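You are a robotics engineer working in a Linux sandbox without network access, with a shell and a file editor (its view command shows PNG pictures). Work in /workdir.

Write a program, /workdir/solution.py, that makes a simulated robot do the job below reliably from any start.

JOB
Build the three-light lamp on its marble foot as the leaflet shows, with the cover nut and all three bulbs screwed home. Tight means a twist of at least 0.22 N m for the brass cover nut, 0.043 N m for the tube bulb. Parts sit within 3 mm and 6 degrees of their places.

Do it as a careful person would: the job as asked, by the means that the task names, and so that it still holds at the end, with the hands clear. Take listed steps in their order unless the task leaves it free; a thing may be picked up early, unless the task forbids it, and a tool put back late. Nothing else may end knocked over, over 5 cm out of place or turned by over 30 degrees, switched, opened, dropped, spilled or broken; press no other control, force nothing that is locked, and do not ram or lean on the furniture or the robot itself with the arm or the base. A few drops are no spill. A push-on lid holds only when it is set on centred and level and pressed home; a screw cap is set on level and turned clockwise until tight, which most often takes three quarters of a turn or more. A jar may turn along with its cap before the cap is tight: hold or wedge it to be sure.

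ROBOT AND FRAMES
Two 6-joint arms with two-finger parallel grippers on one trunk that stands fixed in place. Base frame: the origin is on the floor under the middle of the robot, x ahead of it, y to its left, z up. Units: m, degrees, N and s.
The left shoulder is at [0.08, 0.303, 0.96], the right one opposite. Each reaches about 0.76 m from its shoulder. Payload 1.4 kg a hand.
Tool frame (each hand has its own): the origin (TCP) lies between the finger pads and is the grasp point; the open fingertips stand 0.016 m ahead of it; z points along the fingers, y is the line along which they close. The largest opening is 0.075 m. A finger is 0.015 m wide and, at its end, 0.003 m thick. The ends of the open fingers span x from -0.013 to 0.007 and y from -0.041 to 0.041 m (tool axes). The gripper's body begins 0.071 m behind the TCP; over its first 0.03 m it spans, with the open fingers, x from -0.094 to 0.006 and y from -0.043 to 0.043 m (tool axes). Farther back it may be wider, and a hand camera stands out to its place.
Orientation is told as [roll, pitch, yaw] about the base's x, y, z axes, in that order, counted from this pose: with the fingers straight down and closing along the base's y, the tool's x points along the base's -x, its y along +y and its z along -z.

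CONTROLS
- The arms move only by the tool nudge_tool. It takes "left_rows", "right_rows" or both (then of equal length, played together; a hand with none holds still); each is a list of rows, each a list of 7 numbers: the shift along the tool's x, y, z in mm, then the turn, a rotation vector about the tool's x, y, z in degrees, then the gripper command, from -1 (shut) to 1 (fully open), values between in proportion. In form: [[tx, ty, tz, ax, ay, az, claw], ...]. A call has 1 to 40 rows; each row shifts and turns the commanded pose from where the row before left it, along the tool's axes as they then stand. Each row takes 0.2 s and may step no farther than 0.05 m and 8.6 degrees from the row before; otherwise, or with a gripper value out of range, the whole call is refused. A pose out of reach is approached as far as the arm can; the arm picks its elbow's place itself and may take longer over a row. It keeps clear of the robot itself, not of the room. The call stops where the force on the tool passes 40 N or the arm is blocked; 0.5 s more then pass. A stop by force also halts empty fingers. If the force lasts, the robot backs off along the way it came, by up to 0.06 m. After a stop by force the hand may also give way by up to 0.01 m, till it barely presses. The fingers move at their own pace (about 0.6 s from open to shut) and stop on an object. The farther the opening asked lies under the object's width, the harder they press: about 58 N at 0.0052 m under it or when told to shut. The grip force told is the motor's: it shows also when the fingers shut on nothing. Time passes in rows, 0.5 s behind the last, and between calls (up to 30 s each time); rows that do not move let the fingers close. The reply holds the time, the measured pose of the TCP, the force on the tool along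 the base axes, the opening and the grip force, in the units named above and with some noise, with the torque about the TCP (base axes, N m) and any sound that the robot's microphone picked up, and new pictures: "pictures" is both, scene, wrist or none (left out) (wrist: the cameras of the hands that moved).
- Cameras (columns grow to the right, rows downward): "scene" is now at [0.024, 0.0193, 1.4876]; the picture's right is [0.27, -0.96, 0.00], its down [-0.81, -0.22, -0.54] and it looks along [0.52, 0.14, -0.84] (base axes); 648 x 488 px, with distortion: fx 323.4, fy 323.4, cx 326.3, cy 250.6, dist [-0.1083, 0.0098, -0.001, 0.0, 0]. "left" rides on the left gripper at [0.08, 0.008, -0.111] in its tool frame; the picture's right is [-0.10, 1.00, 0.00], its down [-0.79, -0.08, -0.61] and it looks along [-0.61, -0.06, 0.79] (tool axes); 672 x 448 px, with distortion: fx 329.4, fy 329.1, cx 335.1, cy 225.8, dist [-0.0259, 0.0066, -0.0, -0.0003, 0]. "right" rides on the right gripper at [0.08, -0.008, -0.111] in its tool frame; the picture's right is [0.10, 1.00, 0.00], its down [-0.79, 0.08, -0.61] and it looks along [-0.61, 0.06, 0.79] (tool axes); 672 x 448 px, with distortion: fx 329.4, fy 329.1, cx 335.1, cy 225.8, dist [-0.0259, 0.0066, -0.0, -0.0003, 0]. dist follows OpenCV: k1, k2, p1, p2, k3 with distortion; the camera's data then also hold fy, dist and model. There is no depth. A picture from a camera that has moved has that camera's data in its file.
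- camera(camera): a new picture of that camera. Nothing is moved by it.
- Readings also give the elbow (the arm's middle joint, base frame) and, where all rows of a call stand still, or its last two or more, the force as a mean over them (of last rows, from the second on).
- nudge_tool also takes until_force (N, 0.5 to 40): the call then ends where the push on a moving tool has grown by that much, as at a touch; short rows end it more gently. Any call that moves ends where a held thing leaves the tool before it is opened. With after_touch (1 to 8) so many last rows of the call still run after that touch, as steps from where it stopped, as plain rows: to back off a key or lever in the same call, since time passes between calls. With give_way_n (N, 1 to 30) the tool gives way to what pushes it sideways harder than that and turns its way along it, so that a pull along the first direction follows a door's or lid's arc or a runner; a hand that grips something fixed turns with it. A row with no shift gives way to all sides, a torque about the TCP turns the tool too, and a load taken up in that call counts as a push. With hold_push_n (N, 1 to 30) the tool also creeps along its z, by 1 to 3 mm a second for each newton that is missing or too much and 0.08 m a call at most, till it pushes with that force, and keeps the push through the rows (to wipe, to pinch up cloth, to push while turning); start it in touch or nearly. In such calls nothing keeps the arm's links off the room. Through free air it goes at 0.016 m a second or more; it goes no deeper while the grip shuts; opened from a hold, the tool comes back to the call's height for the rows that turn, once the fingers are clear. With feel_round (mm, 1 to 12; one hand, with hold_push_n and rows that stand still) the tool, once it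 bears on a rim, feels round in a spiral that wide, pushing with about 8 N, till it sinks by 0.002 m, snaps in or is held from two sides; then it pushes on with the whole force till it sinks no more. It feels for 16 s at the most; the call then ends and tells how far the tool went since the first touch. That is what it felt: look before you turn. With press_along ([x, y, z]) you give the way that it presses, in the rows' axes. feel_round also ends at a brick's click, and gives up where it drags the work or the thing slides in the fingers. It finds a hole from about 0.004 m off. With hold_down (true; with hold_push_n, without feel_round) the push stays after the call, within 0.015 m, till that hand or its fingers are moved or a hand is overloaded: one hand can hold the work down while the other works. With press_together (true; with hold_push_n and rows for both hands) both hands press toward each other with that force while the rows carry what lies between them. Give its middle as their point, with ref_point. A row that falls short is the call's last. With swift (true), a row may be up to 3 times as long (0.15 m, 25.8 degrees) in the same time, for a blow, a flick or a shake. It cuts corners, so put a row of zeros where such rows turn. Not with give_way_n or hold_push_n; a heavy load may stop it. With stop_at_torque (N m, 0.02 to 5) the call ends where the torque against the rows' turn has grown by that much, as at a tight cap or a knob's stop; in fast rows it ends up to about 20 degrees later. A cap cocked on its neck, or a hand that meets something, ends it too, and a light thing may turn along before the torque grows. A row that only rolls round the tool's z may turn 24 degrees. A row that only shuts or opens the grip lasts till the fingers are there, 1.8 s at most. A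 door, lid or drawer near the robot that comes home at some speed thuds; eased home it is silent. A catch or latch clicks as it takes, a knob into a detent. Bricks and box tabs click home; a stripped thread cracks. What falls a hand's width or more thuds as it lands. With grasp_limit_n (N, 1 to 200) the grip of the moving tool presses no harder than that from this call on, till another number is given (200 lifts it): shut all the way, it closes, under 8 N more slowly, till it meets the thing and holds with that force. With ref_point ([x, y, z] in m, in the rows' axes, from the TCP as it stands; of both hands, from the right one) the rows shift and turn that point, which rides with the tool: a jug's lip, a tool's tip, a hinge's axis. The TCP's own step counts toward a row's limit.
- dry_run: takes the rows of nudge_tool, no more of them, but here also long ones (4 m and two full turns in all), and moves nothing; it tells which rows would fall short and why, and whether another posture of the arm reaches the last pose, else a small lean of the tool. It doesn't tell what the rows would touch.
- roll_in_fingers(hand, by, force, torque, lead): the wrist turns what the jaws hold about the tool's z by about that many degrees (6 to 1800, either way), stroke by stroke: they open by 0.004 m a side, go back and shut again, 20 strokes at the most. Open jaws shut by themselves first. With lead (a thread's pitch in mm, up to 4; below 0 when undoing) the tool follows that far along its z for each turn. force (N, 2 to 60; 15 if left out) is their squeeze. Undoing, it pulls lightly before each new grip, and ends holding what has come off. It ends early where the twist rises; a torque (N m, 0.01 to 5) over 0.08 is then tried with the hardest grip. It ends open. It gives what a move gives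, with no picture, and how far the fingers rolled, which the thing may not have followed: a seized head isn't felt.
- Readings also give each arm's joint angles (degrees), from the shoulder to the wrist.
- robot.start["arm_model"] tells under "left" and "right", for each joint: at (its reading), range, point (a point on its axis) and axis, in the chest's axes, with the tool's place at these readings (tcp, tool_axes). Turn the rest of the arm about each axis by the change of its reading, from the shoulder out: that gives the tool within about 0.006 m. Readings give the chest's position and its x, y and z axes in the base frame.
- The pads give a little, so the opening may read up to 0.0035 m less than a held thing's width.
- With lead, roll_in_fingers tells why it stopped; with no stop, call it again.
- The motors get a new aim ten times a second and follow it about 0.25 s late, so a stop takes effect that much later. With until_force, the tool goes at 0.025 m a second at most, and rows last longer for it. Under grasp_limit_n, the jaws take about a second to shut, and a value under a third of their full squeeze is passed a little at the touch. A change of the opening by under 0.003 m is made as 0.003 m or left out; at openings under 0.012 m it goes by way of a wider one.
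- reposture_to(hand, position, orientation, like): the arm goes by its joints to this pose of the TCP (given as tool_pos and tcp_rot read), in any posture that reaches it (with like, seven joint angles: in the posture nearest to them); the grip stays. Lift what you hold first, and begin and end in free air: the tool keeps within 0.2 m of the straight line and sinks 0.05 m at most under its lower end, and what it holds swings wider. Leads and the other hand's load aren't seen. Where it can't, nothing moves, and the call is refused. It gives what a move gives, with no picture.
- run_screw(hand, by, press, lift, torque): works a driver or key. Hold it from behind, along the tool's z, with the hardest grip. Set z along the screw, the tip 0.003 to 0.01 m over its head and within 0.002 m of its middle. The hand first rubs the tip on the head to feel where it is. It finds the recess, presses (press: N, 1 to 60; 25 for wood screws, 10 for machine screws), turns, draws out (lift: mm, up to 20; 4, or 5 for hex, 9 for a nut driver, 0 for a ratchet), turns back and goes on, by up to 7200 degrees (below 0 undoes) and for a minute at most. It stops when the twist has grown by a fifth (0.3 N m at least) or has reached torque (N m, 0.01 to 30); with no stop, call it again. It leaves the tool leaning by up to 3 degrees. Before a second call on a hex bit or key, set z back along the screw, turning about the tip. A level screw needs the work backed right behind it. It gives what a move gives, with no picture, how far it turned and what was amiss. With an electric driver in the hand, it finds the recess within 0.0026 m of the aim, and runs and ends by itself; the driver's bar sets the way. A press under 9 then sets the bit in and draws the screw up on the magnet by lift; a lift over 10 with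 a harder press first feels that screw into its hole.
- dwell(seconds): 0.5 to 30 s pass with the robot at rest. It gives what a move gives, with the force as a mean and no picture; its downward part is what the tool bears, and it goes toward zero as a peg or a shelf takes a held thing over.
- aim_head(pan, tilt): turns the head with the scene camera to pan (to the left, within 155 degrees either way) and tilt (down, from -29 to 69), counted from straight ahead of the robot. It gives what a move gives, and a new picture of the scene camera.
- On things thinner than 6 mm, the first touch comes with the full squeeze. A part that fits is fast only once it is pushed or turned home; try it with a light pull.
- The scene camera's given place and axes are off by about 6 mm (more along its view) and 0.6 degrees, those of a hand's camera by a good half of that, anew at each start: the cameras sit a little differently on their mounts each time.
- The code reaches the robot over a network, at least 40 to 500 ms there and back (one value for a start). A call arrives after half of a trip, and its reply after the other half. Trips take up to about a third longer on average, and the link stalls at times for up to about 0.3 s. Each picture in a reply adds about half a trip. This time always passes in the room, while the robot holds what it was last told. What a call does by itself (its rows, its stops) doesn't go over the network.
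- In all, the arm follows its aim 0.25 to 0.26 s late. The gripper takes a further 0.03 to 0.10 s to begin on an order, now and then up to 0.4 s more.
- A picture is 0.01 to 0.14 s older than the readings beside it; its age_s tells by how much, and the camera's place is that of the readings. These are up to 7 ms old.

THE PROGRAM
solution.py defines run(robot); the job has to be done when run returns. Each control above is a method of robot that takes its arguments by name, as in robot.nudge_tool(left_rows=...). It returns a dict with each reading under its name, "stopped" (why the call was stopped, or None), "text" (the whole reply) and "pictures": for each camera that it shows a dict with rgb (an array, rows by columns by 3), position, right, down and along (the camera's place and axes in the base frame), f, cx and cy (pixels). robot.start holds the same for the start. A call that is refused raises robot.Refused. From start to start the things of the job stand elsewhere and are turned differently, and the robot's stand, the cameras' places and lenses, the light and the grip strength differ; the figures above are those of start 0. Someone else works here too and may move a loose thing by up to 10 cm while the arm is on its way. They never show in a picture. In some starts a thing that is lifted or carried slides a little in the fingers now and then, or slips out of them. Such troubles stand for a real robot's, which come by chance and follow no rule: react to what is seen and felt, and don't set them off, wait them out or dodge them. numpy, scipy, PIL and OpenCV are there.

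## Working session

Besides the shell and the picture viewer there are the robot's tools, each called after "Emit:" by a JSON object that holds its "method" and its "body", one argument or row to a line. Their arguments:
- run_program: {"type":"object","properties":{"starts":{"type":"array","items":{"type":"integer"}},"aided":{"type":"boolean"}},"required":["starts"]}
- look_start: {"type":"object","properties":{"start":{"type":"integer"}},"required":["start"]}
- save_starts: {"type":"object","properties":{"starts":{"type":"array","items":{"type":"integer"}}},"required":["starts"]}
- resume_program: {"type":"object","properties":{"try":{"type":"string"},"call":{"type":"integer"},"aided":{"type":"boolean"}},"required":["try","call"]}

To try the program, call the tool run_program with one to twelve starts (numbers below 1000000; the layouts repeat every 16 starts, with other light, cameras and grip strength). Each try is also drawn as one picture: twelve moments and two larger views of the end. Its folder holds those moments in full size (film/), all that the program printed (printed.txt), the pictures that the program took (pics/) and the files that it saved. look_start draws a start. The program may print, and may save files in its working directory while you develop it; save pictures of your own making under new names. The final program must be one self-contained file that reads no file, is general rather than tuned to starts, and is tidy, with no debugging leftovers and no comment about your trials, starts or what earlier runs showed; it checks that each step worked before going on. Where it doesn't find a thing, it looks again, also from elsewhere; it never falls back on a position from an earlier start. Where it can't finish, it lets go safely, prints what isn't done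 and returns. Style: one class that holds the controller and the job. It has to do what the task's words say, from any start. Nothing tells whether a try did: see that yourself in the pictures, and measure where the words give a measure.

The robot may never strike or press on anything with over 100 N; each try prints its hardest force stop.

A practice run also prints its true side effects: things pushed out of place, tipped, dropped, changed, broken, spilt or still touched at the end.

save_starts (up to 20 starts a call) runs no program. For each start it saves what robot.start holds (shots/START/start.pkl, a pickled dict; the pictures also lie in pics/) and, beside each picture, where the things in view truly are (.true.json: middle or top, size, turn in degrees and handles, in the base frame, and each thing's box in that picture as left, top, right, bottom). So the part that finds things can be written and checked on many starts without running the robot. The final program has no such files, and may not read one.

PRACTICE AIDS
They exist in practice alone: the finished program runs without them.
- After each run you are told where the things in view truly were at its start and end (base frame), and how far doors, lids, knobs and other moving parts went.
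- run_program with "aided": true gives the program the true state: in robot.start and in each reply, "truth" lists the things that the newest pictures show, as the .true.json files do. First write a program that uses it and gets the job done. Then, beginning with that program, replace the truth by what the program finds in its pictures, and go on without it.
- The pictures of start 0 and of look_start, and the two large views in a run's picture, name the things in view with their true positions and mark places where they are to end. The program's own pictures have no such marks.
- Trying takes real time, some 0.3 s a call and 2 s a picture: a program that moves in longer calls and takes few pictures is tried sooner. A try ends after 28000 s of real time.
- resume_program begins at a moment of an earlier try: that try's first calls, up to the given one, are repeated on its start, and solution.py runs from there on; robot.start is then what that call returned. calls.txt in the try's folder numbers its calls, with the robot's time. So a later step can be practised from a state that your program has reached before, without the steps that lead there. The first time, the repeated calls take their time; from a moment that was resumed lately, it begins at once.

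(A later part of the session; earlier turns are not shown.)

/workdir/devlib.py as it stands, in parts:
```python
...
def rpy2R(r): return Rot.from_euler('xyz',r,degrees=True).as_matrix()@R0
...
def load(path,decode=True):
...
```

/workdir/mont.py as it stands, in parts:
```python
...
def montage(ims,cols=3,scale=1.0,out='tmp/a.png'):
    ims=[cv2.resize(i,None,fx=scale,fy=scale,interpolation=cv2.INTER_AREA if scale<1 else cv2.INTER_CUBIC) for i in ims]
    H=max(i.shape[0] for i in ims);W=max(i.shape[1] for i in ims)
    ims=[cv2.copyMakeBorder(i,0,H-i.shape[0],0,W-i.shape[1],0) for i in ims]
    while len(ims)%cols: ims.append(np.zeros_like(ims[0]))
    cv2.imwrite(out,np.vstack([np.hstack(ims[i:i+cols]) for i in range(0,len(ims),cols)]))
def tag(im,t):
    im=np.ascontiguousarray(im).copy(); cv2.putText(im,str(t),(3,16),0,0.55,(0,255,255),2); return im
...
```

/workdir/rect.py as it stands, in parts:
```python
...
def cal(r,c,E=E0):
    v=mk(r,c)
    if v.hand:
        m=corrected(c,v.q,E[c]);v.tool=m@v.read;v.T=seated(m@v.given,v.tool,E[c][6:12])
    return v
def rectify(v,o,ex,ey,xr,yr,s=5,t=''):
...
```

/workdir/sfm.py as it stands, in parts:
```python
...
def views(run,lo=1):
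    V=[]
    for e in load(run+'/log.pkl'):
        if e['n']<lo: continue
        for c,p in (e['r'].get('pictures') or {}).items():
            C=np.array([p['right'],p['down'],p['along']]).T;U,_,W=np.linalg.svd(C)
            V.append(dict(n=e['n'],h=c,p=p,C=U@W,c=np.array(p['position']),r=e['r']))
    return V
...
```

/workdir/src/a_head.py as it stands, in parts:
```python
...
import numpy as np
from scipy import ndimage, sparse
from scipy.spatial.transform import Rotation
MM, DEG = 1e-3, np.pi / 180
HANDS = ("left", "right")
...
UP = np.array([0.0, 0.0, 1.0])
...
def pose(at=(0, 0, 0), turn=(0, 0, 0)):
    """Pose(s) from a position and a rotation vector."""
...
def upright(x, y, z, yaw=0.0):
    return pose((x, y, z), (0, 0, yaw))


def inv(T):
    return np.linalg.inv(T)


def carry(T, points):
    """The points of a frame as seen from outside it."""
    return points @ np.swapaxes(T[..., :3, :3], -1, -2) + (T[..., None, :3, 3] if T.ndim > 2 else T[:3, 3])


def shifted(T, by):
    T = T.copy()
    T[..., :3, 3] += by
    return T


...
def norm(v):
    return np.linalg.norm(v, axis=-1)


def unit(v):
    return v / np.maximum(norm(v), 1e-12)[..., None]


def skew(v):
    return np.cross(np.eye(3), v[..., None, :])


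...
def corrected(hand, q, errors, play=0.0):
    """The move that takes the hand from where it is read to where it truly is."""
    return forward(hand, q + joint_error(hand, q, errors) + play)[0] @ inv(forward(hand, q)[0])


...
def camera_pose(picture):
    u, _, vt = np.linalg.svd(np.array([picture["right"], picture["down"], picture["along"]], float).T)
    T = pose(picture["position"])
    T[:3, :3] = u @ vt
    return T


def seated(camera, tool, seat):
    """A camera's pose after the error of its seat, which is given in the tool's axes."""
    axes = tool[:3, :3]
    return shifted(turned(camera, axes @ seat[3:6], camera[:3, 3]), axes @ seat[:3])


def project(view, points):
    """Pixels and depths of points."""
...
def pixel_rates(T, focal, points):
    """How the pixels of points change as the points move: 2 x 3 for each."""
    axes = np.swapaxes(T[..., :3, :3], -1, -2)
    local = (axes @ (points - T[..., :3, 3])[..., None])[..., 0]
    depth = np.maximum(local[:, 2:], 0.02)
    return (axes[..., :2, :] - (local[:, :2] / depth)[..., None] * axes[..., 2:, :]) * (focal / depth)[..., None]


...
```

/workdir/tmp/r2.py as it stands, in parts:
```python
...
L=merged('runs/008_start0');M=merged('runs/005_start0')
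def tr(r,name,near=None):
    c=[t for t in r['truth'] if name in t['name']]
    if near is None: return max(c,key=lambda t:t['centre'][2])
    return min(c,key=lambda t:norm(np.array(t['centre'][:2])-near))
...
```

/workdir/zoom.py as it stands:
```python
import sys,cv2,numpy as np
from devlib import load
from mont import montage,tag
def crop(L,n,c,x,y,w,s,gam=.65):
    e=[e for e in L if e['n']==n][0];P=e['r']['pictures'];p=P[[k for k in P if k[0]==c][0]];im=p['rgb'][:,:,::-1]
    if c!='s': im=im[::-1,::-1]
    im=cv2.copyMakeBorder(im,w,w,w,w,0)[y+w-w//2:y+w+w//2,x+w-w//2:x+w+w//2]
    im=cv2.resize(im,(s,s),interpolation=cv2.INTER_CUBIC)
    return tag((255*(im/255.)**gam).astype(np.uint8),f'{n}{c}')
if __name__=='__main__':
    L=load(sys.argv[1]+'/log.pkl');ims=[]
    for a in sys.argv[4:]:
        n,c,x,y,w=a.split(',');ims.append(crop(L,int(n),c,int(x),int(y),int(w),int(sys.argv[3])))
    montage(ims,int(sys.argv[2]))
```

View /workdir/tmp/a.png

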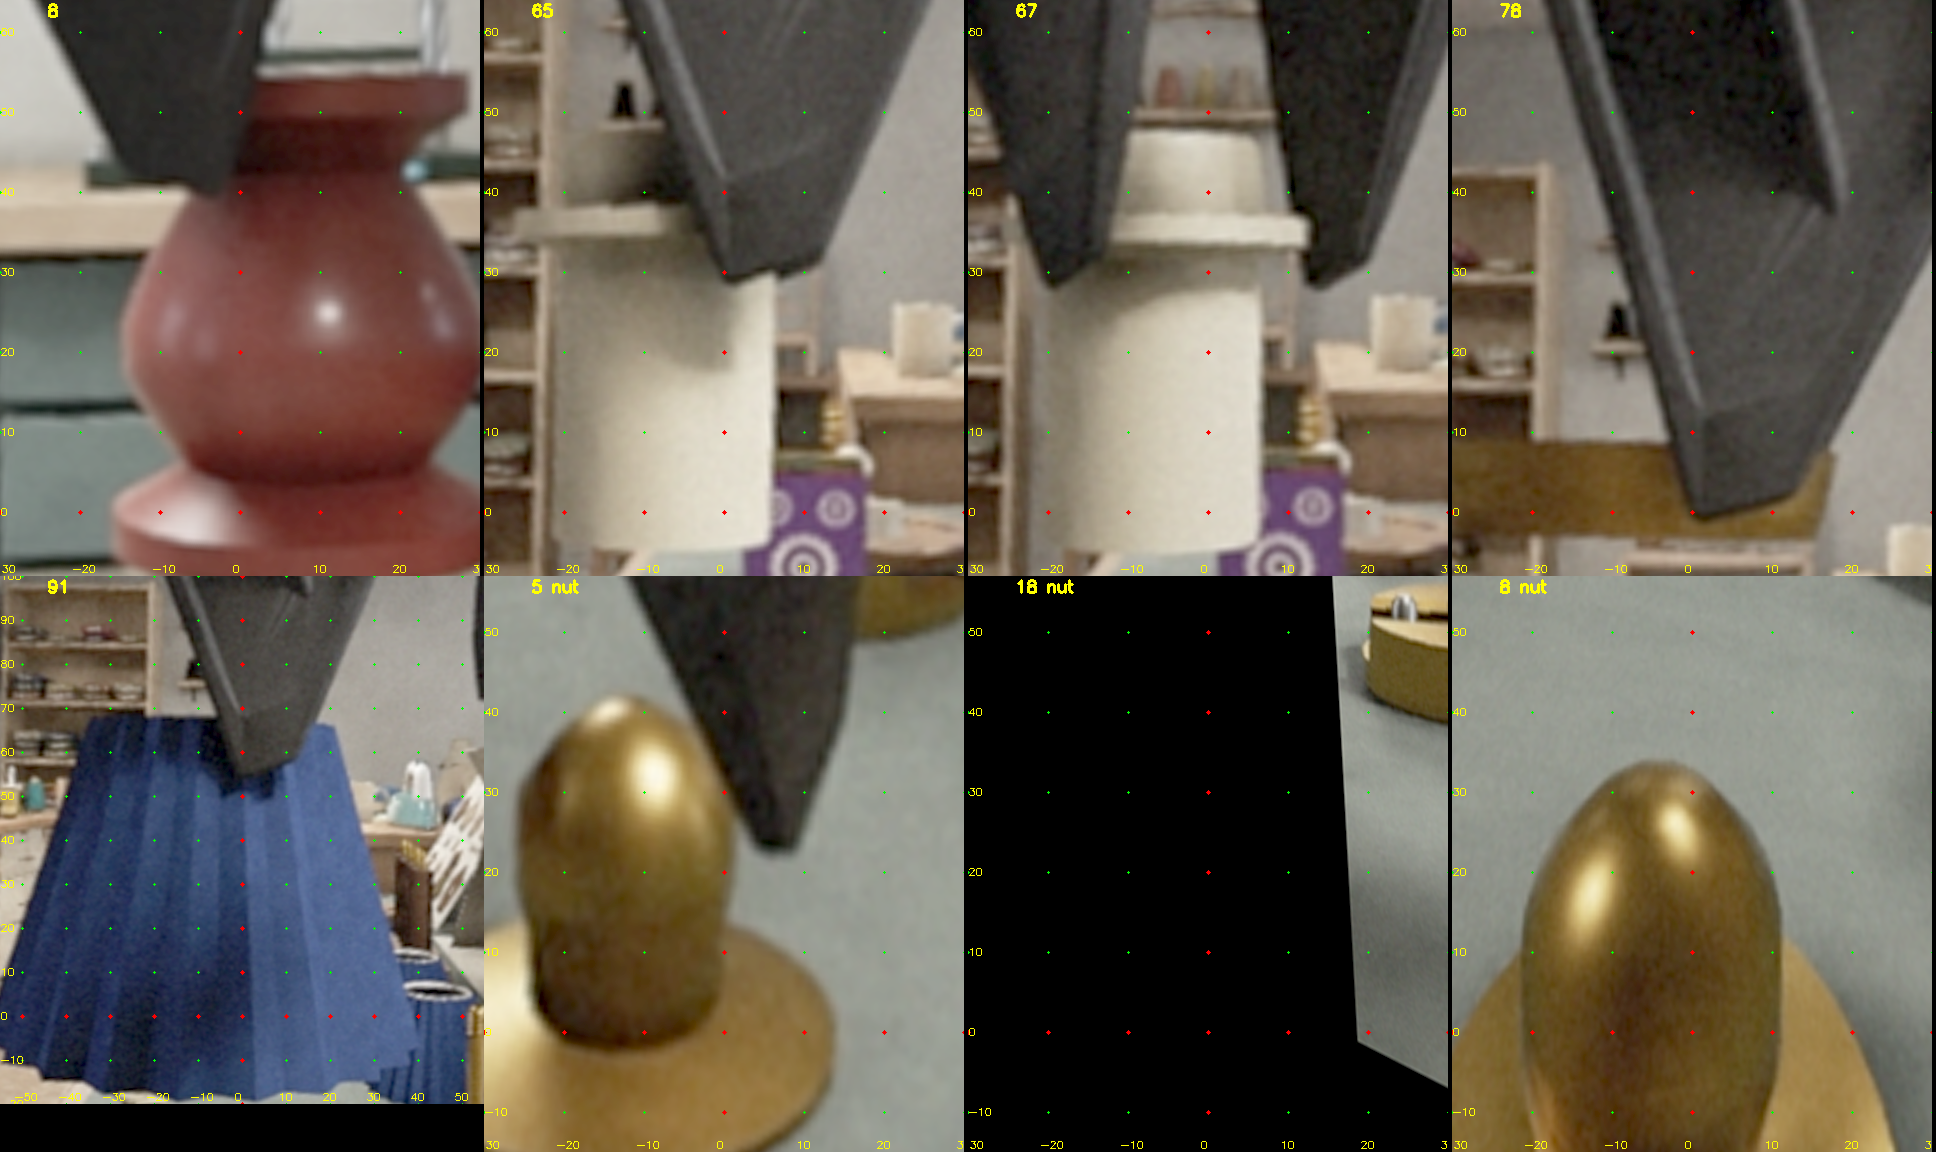

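```bash
cd /workdir && cat > tmp/r3.py <<'E'
exec(open('/workdir/tmp/r2.py').read().split("if __name__")[0])
ims=[]
X,Y=np.eye(3)[:2]
o=np.array([.356-.009,.088,.7615-.001])
for n,c in ((10,'right'),(31,'right'),(35,'left')):
    v=cal(M[n],c);ims.append(rectify(v,o,X,Y,(-40,40),(-40,40),7.5,f'{n} hub'));print((v.T[:3,3]-o)*1000)
for n,c in ((34,'left'),(36,'left'),(38,'left')):
    t=tr(L[n],'lamp arm');v=cal(L[n],c);o=np.array(t['centre'][:2]+t['foot_top_z'][:1])-(.007,0,.003);print(t,(v.T[:3,3]-o)*1000)
    ims.append(rectify(v,o,pose(turn=UP*t['yaw']*DEG)[:3,0],UP,(-60,60),(-20,100),5,f'{n} arm'))
montage(ims,3)
E
python tmp/r3.py; python zoom.py runs/005_start0 3 600 12,r,240,390,230 13,r,300,400,230 5,r,510,375,130 15,r,565,330,130 17,r,330,350,230 34,l,340,310,120 2>&1 >/dev/null; cp tmp/a.png tmp/b.png; python tmp/r3.py >/dev/null
```

```text
[-34.29 -59.61 135.7 ]
[  40.62 -107.57  250.58]
[ 37.86 161.9  234.74]
{'name': 'black lamp arm', 'centre': [0.391, -0.03, 0.937], 'size': [0.099, 0.029, 0.08], 'yaw': 147.0, 'tilt': 1, 'foot_top_z': [0.897, 0.978]} [-16.74 250.53  73.06]
{'name': 'black lamp arm', 'centre': [0.394, -0.007, 0.935], 'size': [0.099, 0.029, 0.08], 'yaw': -168.0, 'tilt': 0, 'foot_top_z': [0.894, 0.975]} [-19.74 227.53  76.06]
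{'name': 'black lamp arm', 'centre': [0.384, 0.009, 0.937], 'size': [0.099, 0.029, 0.08], 'yaw': -128.0, 'tilt': 1, 'foot_top_z': [0.897, 0.978]} [ -9.74 211.52  73.26]
```

View /workdir/tmp/a.png

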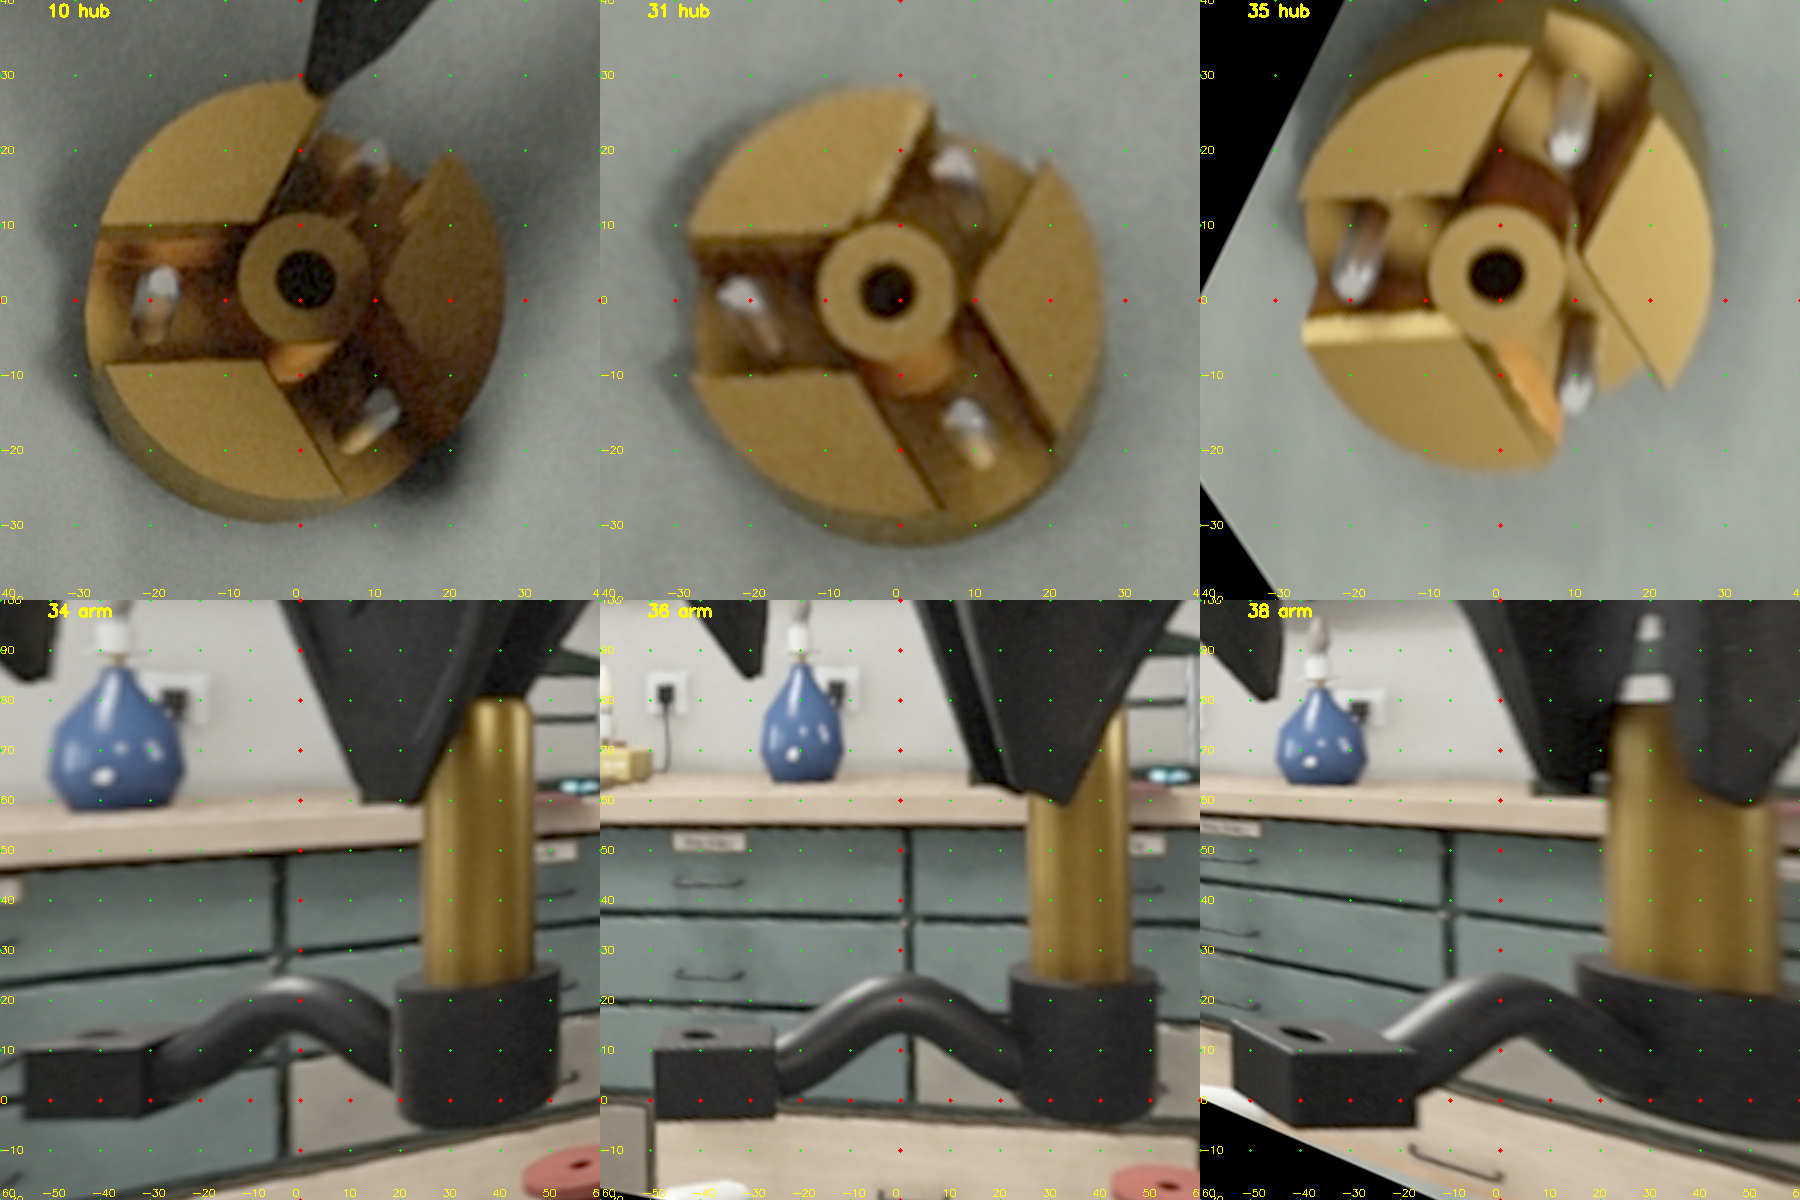

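View /workdir/tmp/b.png

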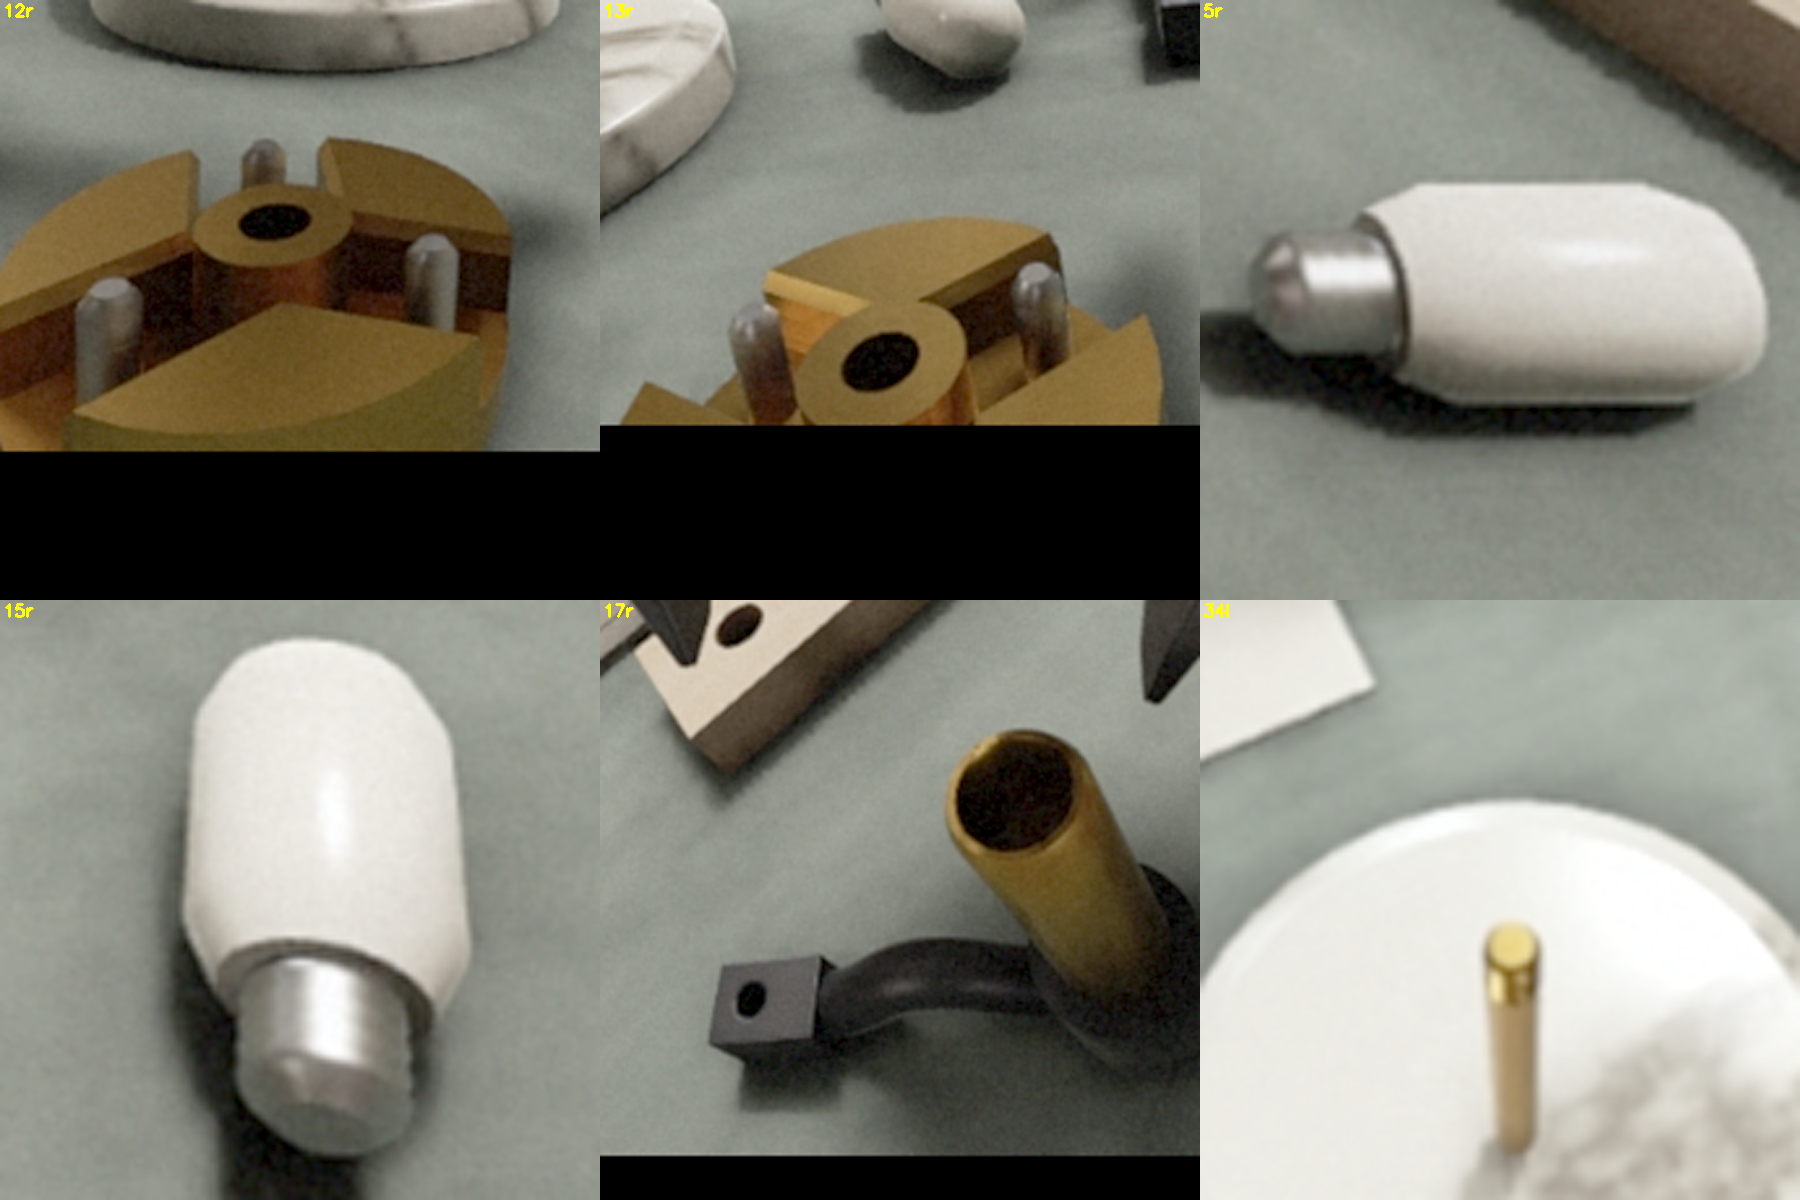

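```bash
cd /workdir && cat > src/b1_shapes.py <<'E'


# ---------------------------------------------------------------- shapes

BRASS, RED, BLUE, WHITE, BLACK, STEEL = range(6)


class Shape:
    """A skin of four-cornered facets, from lofts: (rings of corners in mm, paint)."""

    def __init__(self, *lofts, spacing=2.0):
        self.lofts, corners, facets, edges, paints = lofts, [], [], [], []
        for rings, paint in lofts:
            n, m = rings.shape[:2]
            v = sum(map(len, corners)) + np.arange(n * m).reshape(n, m)
            f = sum(map(len, facets)) + np.arange((n - 1) * m).reshape(n - 1, m)
            w = np.roll(v, -1, 1)
            corners.append(rings.reshape(-1, 3) * MM)
            facets.append(np.stack([v[:-1], w[:-1], w[1:], v[1:]], -1).reshape(-1, 4))
            edges += [np.stack([v[1:-1], w[1:-1], f[:-1], f[1:]], -1).reshape(-1, 4),
                      np.stack([v[1:], v[:-1], np.roll(f, 1, 1), f], -1).reshape(-1, 4)]
            paints.append(np.full(f.size, paint))
        self.corners, edges = np.vstack(corners), np.vstack(edges)
        self.facets, self.paints = self.corners[np.vstack(facets)], np.concatenate(paints)
        areas = np.cross(self.facets[:, 2] - self.facets[:, 0], self.facets[:, 3] - self.facets[:, 1]) / 2
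        self.normals, self.areas = unit(areas), norm(areas)
        lengths = norm(self.corners[edges[:, 1]] - self.corners[edges[:, 0]])
        counts = np.ceil(lengths / (spacing * MM) - 1e-3).astype(int)
        which = np.repeat(np.arange(len(edges)), counts)
        self.edges = edges[which]
        self.share = (np.arange(len(which)) - (np.cumsum(counts) - counts)[which] + 0.5) / counts[which]
        start, end = self.corners[self.edges[:, 0]], self.corners[self.edges[:, 1]]
        self.spots, self.along = start + self.share[:, None] * (end - start), unit(end - start)
        self.lengths = (lengths / np.maximum(counts, 1))[which]
        self.sides = self.normals[self.edges[:, 2:]]
        self.crease = (self.sides[:, 0] * self.sides[:, 1]).sum(1) < np.cos(50 * DEG)
        self.middle = (self.corners.min(0) + self.corners.max(0)) / 2
        self.radius = norm(self.corners - self.middle).max()
        self.skin = thinned(self.spots, 5 * MM)

    def lofts_at(self, T):
        return [(carry(T, rings * MM) / MM, paint) for rings, paint in self.lofts]


def thinned(points, cell):
    return points[np.unique(np.floor(points / cell), axis=0, return_index=True)[1]]


def lathe(paint, profile, sides=32, at=(0, 0, 0)):
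    """A turned body. The profile is r, z, r, z ... from the bottom's middle round the outside."""
    r, z = np.reshape(profile, (-1, 2)).T[..., None]
    angle = np.arange(sides) * 2 * np.pi / sides
    r = r * (1 + (np.pi / sides) ** 2 / 6)
    return np.stack(np.broadcast_arrays(r * np.cos(angle), r * np.sin(angle), z), -1) + at, paint


def stack(paint, outlines, heights):
    """A body through level outlines, closed at both ends."""
    rings = [np.c_[outline, np.full(len(outline), z)] for outline, z in zip(outlines, heights)]
    return np.array([rings[0] * 0 + rings[0].mean(0), *rings, rings[-1] * 0 + rings[-1].mean(0)]), paint


def oblong(x0, x1, y0, y1):
    return np.array([[x0, y0], [x1, y0], [x1, y1], [x0, y1]], float)


def spun(loft, angle):
    return carry(upright(0, 0, 0, angle), loft[0]), loft[1]


def hub_shape(rim=28.5, floor=7.0, top=21.5, slot=7.4, flare=9.3, boss=9.0, pin=20.0, pin_top=20.5):
    def sector(half):
        angle = np.linspace(np.arcsin(half / rim), 120 * DEG - np.arcsin(half / rim), 9)
        return np.vstack([(half / np.sqrt(3), half), rim * np.c_[np.cos(angle), np.sin(angle)]])

    third = [stack(BRASS, [sector(slot), sector(slot), sector(flare)], [floor, top - 2.5, top]),
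             lathe(STEEL, [2.5, floor, 2.5, pin_top - 2.5, 1.3, pin_top, 0, pin_top], 12, (pin, 0, 0))]
    third[0] = third[0][0][1:], BRASS
    plate = lathe(BRASS, [0, 0, rim, 0, rim, floor + 0.01, boss, floor, boss, top, 4, top, 4, 0], 36)
    return Shape(plate, *[spun(loft, k * 120 * DEG) for loft in third for k in range(3)])


def arm_shape(base=14.5, seat=24.0, tube=10.0, inner=-84.5, outer=-63.0, half=7.0, high=12.0, eye=-76.0,
              neck=5.0, rise=12.5, low=6.5):
    x = np.linspace(outer, 1 - base, 11)
    z = low + rise * np.sin(np.linspace(0, np.pi, 11)) ** 1.5
    slope = np.arctan(np.gradient(z, x))[:, None]
    c, s = neck * np.cos(np.arange(12) * 30 * DEG), neck * np.sin(np.arange(12) * 30 * DEG)
    bow = np.stack(np.broadcast_arrays(x[:, None] - s * np.sin(slope), c, z[:, None] + s * np.cos(slope)), -1)
    return Shape(lathe(BLACK, [0, 0, base, 0, base, seat, tube, seat]),
                 lathe(BRASS, [tube, seat - 0.1, tube + 1, seat, tube, seat + 0.01, tube, 78.5, tube - 1.2, 80,
                               7.7, 80, 7.7, 60]),
                 stack(BLACK, [oblong(inner, outer, -half, half)] * 2, [0, high]), (bow, BLACK),
                 lathe(BLACK, [3, high, 3, high + 0.1, 0, high + 0.1], 12, (eye, 0, 0)))


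def finger_shape(side):
    z, x, inner, outer = np.array([[-76, -94, 3, 25], [-53, -80, 3, 25], [-32, -45, 1.5, 17.5], [-10, -26, 0, 8],
                                   [0, -17, 0, 6], [15, -4, 0, 3]]).T
    y = np.sort([side * inner, side * outer], 0)
    return Shape(stack(BLACK, [oblong(x[k], 7, *y[:, k]) for k in range(6)], z))


FINGERS = {side: finger_shape(side) for side in (1, -1)}
PALM = Shape(stack(BLACK, [oblong(-94, 8, -43, 43)] * 2 , [-105, -62]))
SHAPES = {
    "foot": Shape(lathe(WHITE, [0, 0, 68, 0, 68, 13, 63, 18, 0, 18], 48),
                  lathe(BRASS, [3.75, 18, 3.75, 108, 3.3, 108.5, 3.3, 118, 0, 118], 16), spacing=3),
    "column": Shape(lathe(RED, [0, 0, 24, 0, 24, 4, 15, 10, 20, 17, 23, 25, 22, 30, 18, 38, 12, 46, 20, 53, 20, 58,
                                4, 58, 4, 40])),
    "hub": hub_shape(),
    "arm": arm_shape(),
    "nut": Shape(lathe(BRASS, [0, 0, 27, 0, 27, 2, 11.8, 8, 11.8, 22, 13.3, 27, 12.8, 32, 10, 37, 5.5, 40.8, 0, 42])),
    "cup": Shape(lathe(BRASS, [11, 0, 23.5, 0, 25.5, 11, 22.5, 11, 20, 3, 11, 3, 11, 0, 12, 0])),
    "sleeve": Shape(lathe(WHITE, [0, 0, 14, 0, 14, 37, 19, 37, 19, 40.5, 14, 40.5, 14, 48.5, 13, 50, 10.5, 50,
                                  10.5, 20])),
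    "bulb": Shape(lathe(STEEL, [0, 0, 4.5, 0, 7, 3, 7, 15, 0, 15], 24),
                  lathe(WHITE, [0, 15, 9, 15, 12, 22, 12, 45, 9.5, 52, 4.5, 56, 0, 56.5], 24)),
    "shade": Shape(lathe(BLUE, [46, 0, 47.5, 0, 30, 70, 27, 70], 40),
                   lathe(WHITE, [29, 69, 29, 70.2, 25.5, 70.2, 25.5, 60], 40), spacing=3),
}


def hand_shapes(tool, opening):
    return [(PALM, tool)] + [(FINGERS[s], tool @ pose((0, s * opening / 2, 0))) for s in (1, -1)]
E
cat > src/b2_fit.py <<'E'


# ---------------------------------------------------------------- fitting shapes to pictures

def prepare(view):
    """Adds to a view its tones (light and two colour differences) and a map of its edges' directions."""
    r, g, b = np.moveaxis(np.sqrt((view.rgb.astype(np.float32) + 6) / 261), -1, 0)
    view.tones = np.dstack([cv2.GaussianBlur((r + 2 * g + b) / 4, (0, 0), 0.6),
                            cv2.GaussianBlur(np.dstack([r - g, 0.6 * (b - g)]), (0, 0), 0.9)])
    gx, gy = (cv2.Scharr(view.tones, cv2.CV_32F, *d, scale=1 / 32) for d in ((1, 0), (0, 1)))
    xx, xy, yy = (gx * gx).sum(-1), (gx * gy).sum(-1), (gy * gy).sum(-1)
    view.grain = max(float(np.sqrt(np.percentile(xx + yy, 30))), 0.002)
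    view.ridges = np.dstack([xx - yy, 2 * xy]) / (xx + yy + (3 * view.grain) ** 2)[..., None]
    return view


def sample(image, pixels):
    flat = np.float32(pixels).reshape(-1, pixels.shape[-2], 2)
    found = [cv2.remap(image, flat[k:k + 30000], None, cv2.INTER_LINEAR) for k in range(0, len(flat), 30000)]
    return np.concatenate(found).reshape(pixels.shape[:-1] + image.shape[2:])


def in_picture(view, pixels, depth):
    size = np.array(view.rgb.shape[1::-1])
    return (depth > 0.03) & (np.abs(pixels - size / 2) < size / 2 - 4).all(-1)


def hidden(eye, points, things):
    """Which points lie behind one of the things, given as (shape, pose)."""
    covered = np.zeros(len(points), bool)
    for shape, T in things:
        local = carry(inv(T), np.vstack([eye, points]))
        rays, middle = local[1:] - local[0], shape.middle - local[0]
        near = np.flatnonzero(~covered & (norm(np.cross(unit(rays), middle)) < shape.radius))
        if len(near):
            facets = shape.facets - local[0]
            offset = (facets.mean(1) * shape.normals).sum(1)
            facets, planes = facets[offset < -1e-6], (shape.normals / np.minimum(offset, -1e-6)[:, None])[offset < -1e-6]
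            walls = np.cross(facets, np.roll(facets, -1, 1))
            hit = np.float32(rays[near] - 1.5 * MM * unit(rays[near])) @ np.float32(planes.T) > 1
            for k in range(4):
                hit &= np.float32(rays[near]) @ np.float32(walls[:, k].T) <= 0
            covered[near] = hit.any(1)
    return covered


def outline(view, shape, T, others=(), most=300):
    """Spots on the shape's edges that show in the view, and the pixels of edge that each stands for."""
    eye = carry(inv(T), view.T[:3, 3])
    facing = (shape.sides @ (eye - shape.spots)[..., None])[..., 0] > 0
    spots = np.flatnonzero((facing[:, 0] != facing[:, 1]) | (shape.crease & facing[:, 0]))
    points = carry(T, shape.spots[spots])
    pixels, depth = project(view, points)
    run = project(view, points + shape.along[spots] @ T[:3, :3].T * shape.lengths[spots, None])[0] - pixels
    keep = np.flatnonzero(in_picture(view, pixels, depth) & (norm(run) > 0.2))
    stride = max(1.0, len(keep) / (2 * most))
    keep = keep[np.arange(0, len(keep) - 0.5, stride).astype(int)]
    keep = keep[~hidden(view.T[:3, 3], points[keep], [*view.hands, *others, (shape, T)])]
    return Record(spots=spots[keep], points=shape.spots[spots[keep]], weights=stride * norm(run[keep]),
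                  normals=unit(run[keep]) @ [[0, 1], [-1, 0]])


def agreement(view, line, poses, blur=0.0):
    """How well an outline lies on the view's edges at each pose: the sum over its pixels, each up to 1."""
    if not len(line.points):
        return np.zeros(poses.shape[:-2])
    ridges = cv2.GaussianBlur(view.ridges, (0, 0), blur) if blur else view.ridges
    x, y = line.normals.T
    found = sample(ridges, project(view, carry(poses, line.points))[0])
    return (found[..., 0] * (x * x - y * y) + found[..., 1] * 2 * x * y) @ line.weights


def freedom(about, shifts=(), turns=()):
    """The ways a thing may have moved, one a row: shifts, and turns about a point, each of its likely size."""
    return np.array([np.r_[s, 0, 0, 0] for s in shifts] + [np.r_[np.cross(about, t), t] for t in turns])


def screwed(twist):
    motion = np.zeros((4, 4))
    motion[:3, :3], motion[:3, 3] = skew(twist[3:]), twist[:3]
    return linalg.expm(motion)


def edge_misses(view, line, T, reach):
    """How far along its normal each spot of an outline finds an edge, and how clearly."""
    steps = np.arange(-np.ceil(2 * reach) - 1, np.ceil(2 * reach) + 1.1, 0.5)
    pixels = project(view, carry(T, line.points))[0][:, None] + steps[:, None] * line.normals[:, None]
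    across = line.normals[:, None] @ [[0, 1], [-1, 0]]
    tones = sum(sample(view.tones, pixels + k * across) for k in (-1, 0, 1)) / 3
    slope = norm(tones[:, 2:] - tones[:, :-2])
    peak = (slope[:, 1:-1] >= slope[:, :-2]) & (slope[:, 1:-1] > slope[:, 2:])
    merit = peak * np.sqrt(slope[:, 1:-1]) * np.exp(-0.5 * (steps[2:-2] / reach) ** 2)
    best, rows = merit.argmax(1) + 1, np.arange(len(merit))
    a, b, c = (slope[rows, best + k] for k in (-1, 0, 1))
    misses = steps[best + 1] + np.clip(0.25 * (a - c) / np.minimum(a - 2 * b + c, -1e-9), -0.5, 0.5)
    return misses, peak.any(1) * b * b / (b * b + (4 * view.grain) ** 2)


def fit(views, shape, T, free, others=(), start=None, reach=2.5):
    """Moves a shape from T, in the ways that are free, till it lies on the edges in the views.

    Returns its pose, the freedom that is left, the share of its outline found and that outline's length."""
    amounts = np.zeros(len(free)) if start is None else np.array(start, float)
    for step in range(9):
        now = screwed(amounts @ free) @ T
        if step % 3 == 0:
            lines = [(view, line) for view in views if len((line := outline(view, shape, now, others)).points)]
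        H, pull, width = np.eye(len(free)), -amounts, max(1.0, reach * 0.8 ** step)
        for view, line in lines:
            points = carry(now, line.points)
            rates = (line.normals[:, None] @ pixel_rates(view.T, view.K[0, 0], points))[:, 0]
            rates = np.c_[rates, np.cross(points, rates)] @ free.T
            misses, clear = edge_misses(view, line, now, width)
            weights = 0.5 * line.weights * clear / (1 + (1.6 * misses / width) ** 2) ** 2
            H, pull = H + rates.T @ (weights[:, None] * rates), pull + rates.T @ (weights * misses)
        amounts = amounts + np.linalg.solve(H, pull)
    now, length = screwed(amounts @ free) @ T, sum(line.weights.sum() for _, line in lines)
    found = sum(agreement(view, line, now) for view, line in lines)
    return Record(T=now, free=np.linalg.solve(np.linalg.cholesky(H), free), amounts=amounts,
                  share=float(found / max(length, 1)), length=length)


def search(views, shape, T, free, others=(), span=2.5, tries=3):
    """Like fit, but first scans the two freedoms that show most, out to `span` times their likely size."""
    lines = [(view, line) for view in views if len((line := outline(view, shape, T, others, 120)).points)]
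    if not lines:
        return Record(T=T, free=free, amounts=np.zeros(len(free)), share=0.0, length=0.0)
    view, line = max(lines, key=lambda pair: pair[1].weights.sum())
    points = carry(T, line.points)
    rates = pixel_rates(view.T, view.K[0, 0], points) @ np.concatenate(
        [np.broadcast_to(np.eye(3), (len(points), 3, 3)), -skew(points)], 2) @ free.T
    _, sizes, ways = np.linalg.svd(rates.reshape(-1, len(free)) / np.sqrt(len(points)), full_matrices=False)
    axes = [np.linspace(-span, span, 1 + 2 * int(min(span * size / 2, 22))) * (span * size >= 2) for size in sizes[:2]]
    grid = np.stack(np.meshgrid(*axes, indexing="ij"), -1)
    twists = grid @ ways[:2] @ free
    middle = carry(T, shape.middle)
    poses = pose(middle + twists[..., :3] + np.cross(twists[..., 3:], middle), twists[..., 3:]) @ shifted(T, -middle)
    merit = sum(agreement(v, k, poses, 0.8) for v, k in lines) / sum(k.weights.sum() for _, k in lines)
    merit -= 0.008 * (grid ** 2).sum(-1)
    peaks = np.argwhere((merit == ndimage.maximum_filter(merit, 3)) & (merit >= 0.6 * merit.max() - 0.03))
    peaks = sorted(map(tuple, peaks), key=lambda peak: -merit[peak])[:tries] or [(0,) * len(axes)]
    return max((fit(views, shape, T, free, others, grid[peak] @ ways[:2]) for peak in peaks),
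               key=lambda found: found.share - 0.006 * found.amounts @ found.amounts)
E
sed -i 's/^from scipy import ndimage, sparse/from scipy import linalg, ndimage, sparse/' src/a_head.py
cat > dv.py <<'E'
"""offline helpers"""
import sys,pickle,time,glob
for f in sorted(glob.glob('/workdir/src/[ab]*.py')): exec(compile(open(f).read(),f,'exec'))
from devlib import load,rpy2R
from mont import montage,tag
np.set_printoptions(precision=2,suppress=True,linewidth=170)
def merged(run):
    L={};last={}
    for e in load('/workdir/'+run+'/log.pkl'):
        last={**last,'pictures':{},**e['r']};L[e['n']]=last
    return L
def readpose(r,h):
    T=pose(r[h+'_tool_pos']);T[:3,:3]=rpy2R(r[h+'_tcp_rot']);return T
def qof(r,h): return np.radians(np.array(r[h+'_joint angles'])[[0,1,3,4,5,6]])
def toolof(r,h,E): return corrected(h,qof(r,h),E[h])@readpose(r,h)
def cal(r,c,E):
    p=r['pictures'][c];v=Record(hand=c if c!='scene' else None,rgb=p['rgb'],given=camera_pose(p),K=np.array([[p['f'],0,p['cx']],[0,p['fy'],p['cy']],[0,0,1.]]),dist=np.array(p['dist'],float))
    v.T=v.given
    if v.hand:
        v.q=qof(r,c);v.read=readpose(r,c);m=corrected(c,v.q,E[c]);v.tool=m@v.read;v.T=seated(m@v.given,v.tool,E[c][6:12])
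    v.hands=[s for h in HANDS for s in hand_shapes(toolof(r,h,E),r[h+'_gripper_width'])]
    return prepare(v)
def draw(v,things,size=400,t='',others=(),pad=1.25,about=None):
    """crop round the first thing with outlines"""
    sh,T=things[0][:2];px=project(v,carry(T,sh.corners))[0] if about is None else project(v,about)[0]
    lo,hi=np.maximum(px.min(0),0),np.minimum(px.max(0),v.rgb.shape[1::-1]);c=(lo+hi)/2;w=max((hi-lo).max()*pad,30);s=size/w*(-1 if v.hand else 1)
    A=np.c_[np.eye(2)*s,size/2-s*c];im=cv2.warpAffine(v.rgb[:,:,::-1].copy(),A,(size,size),flags=cv2.INTER_CUBIC);im=(255*(im/255.)**.65).astype(np.uint8)
    for k,(sh,T) in enumerate(things):
        l=outline(v,sh,T,[x for j,x in enumerate(things) if j!=k]+list(others))
        if len(l.points):
            for p in project(v,carry(T,l.points))[0]@A[:,:2].T+A[:,2]: cv2.circle(im,(int(p[0]*16),int(p[1]*16)),16,[(0,255,0),(255,0,255),(0,255,255),(255,255,0)][k%4],-1,cv2.LINE_AA,4)
    return tag(im,t)
KIND={'foot':'foot','column':'column','hub':'hub','lamp arm':'arm','nut':'nut','cup':'cup','sleeve':'sleeve','shade':'shade','bulb':'bulb'}
def truths(tr):
    out=[]
    for t in tr:
        k=[v for n,v in KIND.items() if n in t['name']]
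        if not k: continue
        k=k[0];T=upright(*t['centre'][:2],t['foot_top_z'][0],t['yaw']*DEG)
        if k=='arm': T=T@pose((.035,0,0))
        if k=='hub': T=T@upright(0,0,0,30*DEG)
        out.append((k,T,t))
    return out
E
cat > tmp/f1.py <<'E'
import sys;sys.path.insert(0,'/workdir')
from dv import *
E=pickle.load(open('runs/006_start0/cal.pkl','rb'))[0]
M=merged('runs/005_start0');TT=truths(merged('runs/008_start0')[1]['truth'])
V={n:cal(r,c,E) for n,r in M.items() for c in r['pictures'] if c!='scene' and n>0}
ims=[];res=[]
for k,T,t in TT:
    T=shifted(T,(-.008,0,-.001));out=[]
    oth=[(SHAPES[a],shifted(b,(-.008,0,0))) for a,b,c in TT if c is not t]
    for n,v in V.items():
        l=outline(v,SHAPES[k],T,oth)
        if l.weights.sum()<200 or norm(v.T[:3,3]-T[:3,3])>.3: continue
        t0=time.time();f=search([v],SHAPES[k],T,freedom(T[:3,3],np.diag([4,4,2])*MM,[UP*3*DEG]),oth);out.append((n,f,time.time()-t0))
    if not out: continue
    d=np.array([f.T[:3,3]-T[:3,3] for n,f,_ in out])*1000+(-8,0,-1)
    print(k,T[:2,3],len(out),'med',np.median(d,0),'mad',np.median(abs(d-np.median(d,0)),0),'share',np.round(np.percentile([f.share for n,f,_ in out],[0,50,100]),2),'t',round(np.mean([o[2] for o in out]),2))
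    n,f,_=max(out,key=lambda o:o[1].length);ims.append(draw(V[n],[(SHAPES[k],f.T)],380,f'{n} {k} {f.share:.2f}',oth))
montage(ims,5)
E
python tmp/f1.py
```

```text
foot [0.45 0.22] 9 med [-10.61   2.09  -2.55] mad [0.57 0.63 0.46] share [0.75 0.83 0.96] t 0.03
column [ 0.31 -0.22] 5 med [-12.54   0.78   1.75] mad [0.69 1.44 0.43] share [0.75 0.84 0.91] t 0.02
hub [0.35 0.09] 9 med [-12.4   -0.28  -3.28] mad [1.3  1.56 0.98] share [0.42 0.51 0.59] t 0.04
arm [ 0.38 -0.13] 12 med [-10.95   1.62  -3.16] mad [0.6  1.19 0.99] share [0.43 0.57 0.71] t 0.03
cup [0.33 0.5 ] 10 med [-10.1    2.25  -1.07] mad [0.31 1.55 0.38] share [0.63 0.79 0.87] t 0.03
sleeve [0.28 0.33] 5 med [-8.81  2.9  -2.66] mad [0.75 0.34 0.13] share [0.64 0.72 0.8 ] t 0.04
shade [0.31 0.6 ] 5 med [-8.22  2.9  -2.35] mad [3.16 1.11 0.71] share [0.31 0.37 0.51] t 0.05
arm [0.53 0.03] 4 med [-12.08   3.18  -4.49] mad [4.3  1.37 1.57] share [0.46 0.56 0.57] t 0.03
cup [0.37 0.35] 9 med [-9.89  1.99 -2.71] mad [0.73 0.66 0.53] share [0.48 0.84 0.88] t 0.02
sleeve [0.31 0.73] 3 med [-8.26  2.29 -2.5 ] mad [0.03 0.97 0.11] share [0.46 0.69 0.69] t 0.03
shade [0.46 0.6 ] 3 med [-8.63  2.68 -3.18] mad [0.43 0.08 0.19] share [0.51 0.57 0.66] t 0.03
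arm [0.22 0.09] 2 med [-7.73  1.84 -1.05] mad [1.25 0.48 0.42] share [0.37 0.39 0.41] t 0.04
cup [0.49 0.36] 3 med [-10.91   2.13  -3.08] mad [1.35 0.93 0.65] share [0.8  0.84 0.9 ] t 0.02
sleeve [0.32 0.24] 9 med [-8.57  1.69 -3.33] mad [1.23 0.84 0.6 ] share [0.67 0.73 0.8 ] t 0.03
shade [0.47 0.47] 3 med [-8.1  -6.39 -4.34] mad [0.19 0.84 0.09] share [0.59 0.59 0.73] t 0.04
nut [ 0.3  -0.05] 5 med [-12.07   2.11  -1.92] mad [0.41 0.6  0.13] share [0.66 0.78 0.81] t 0.02
```

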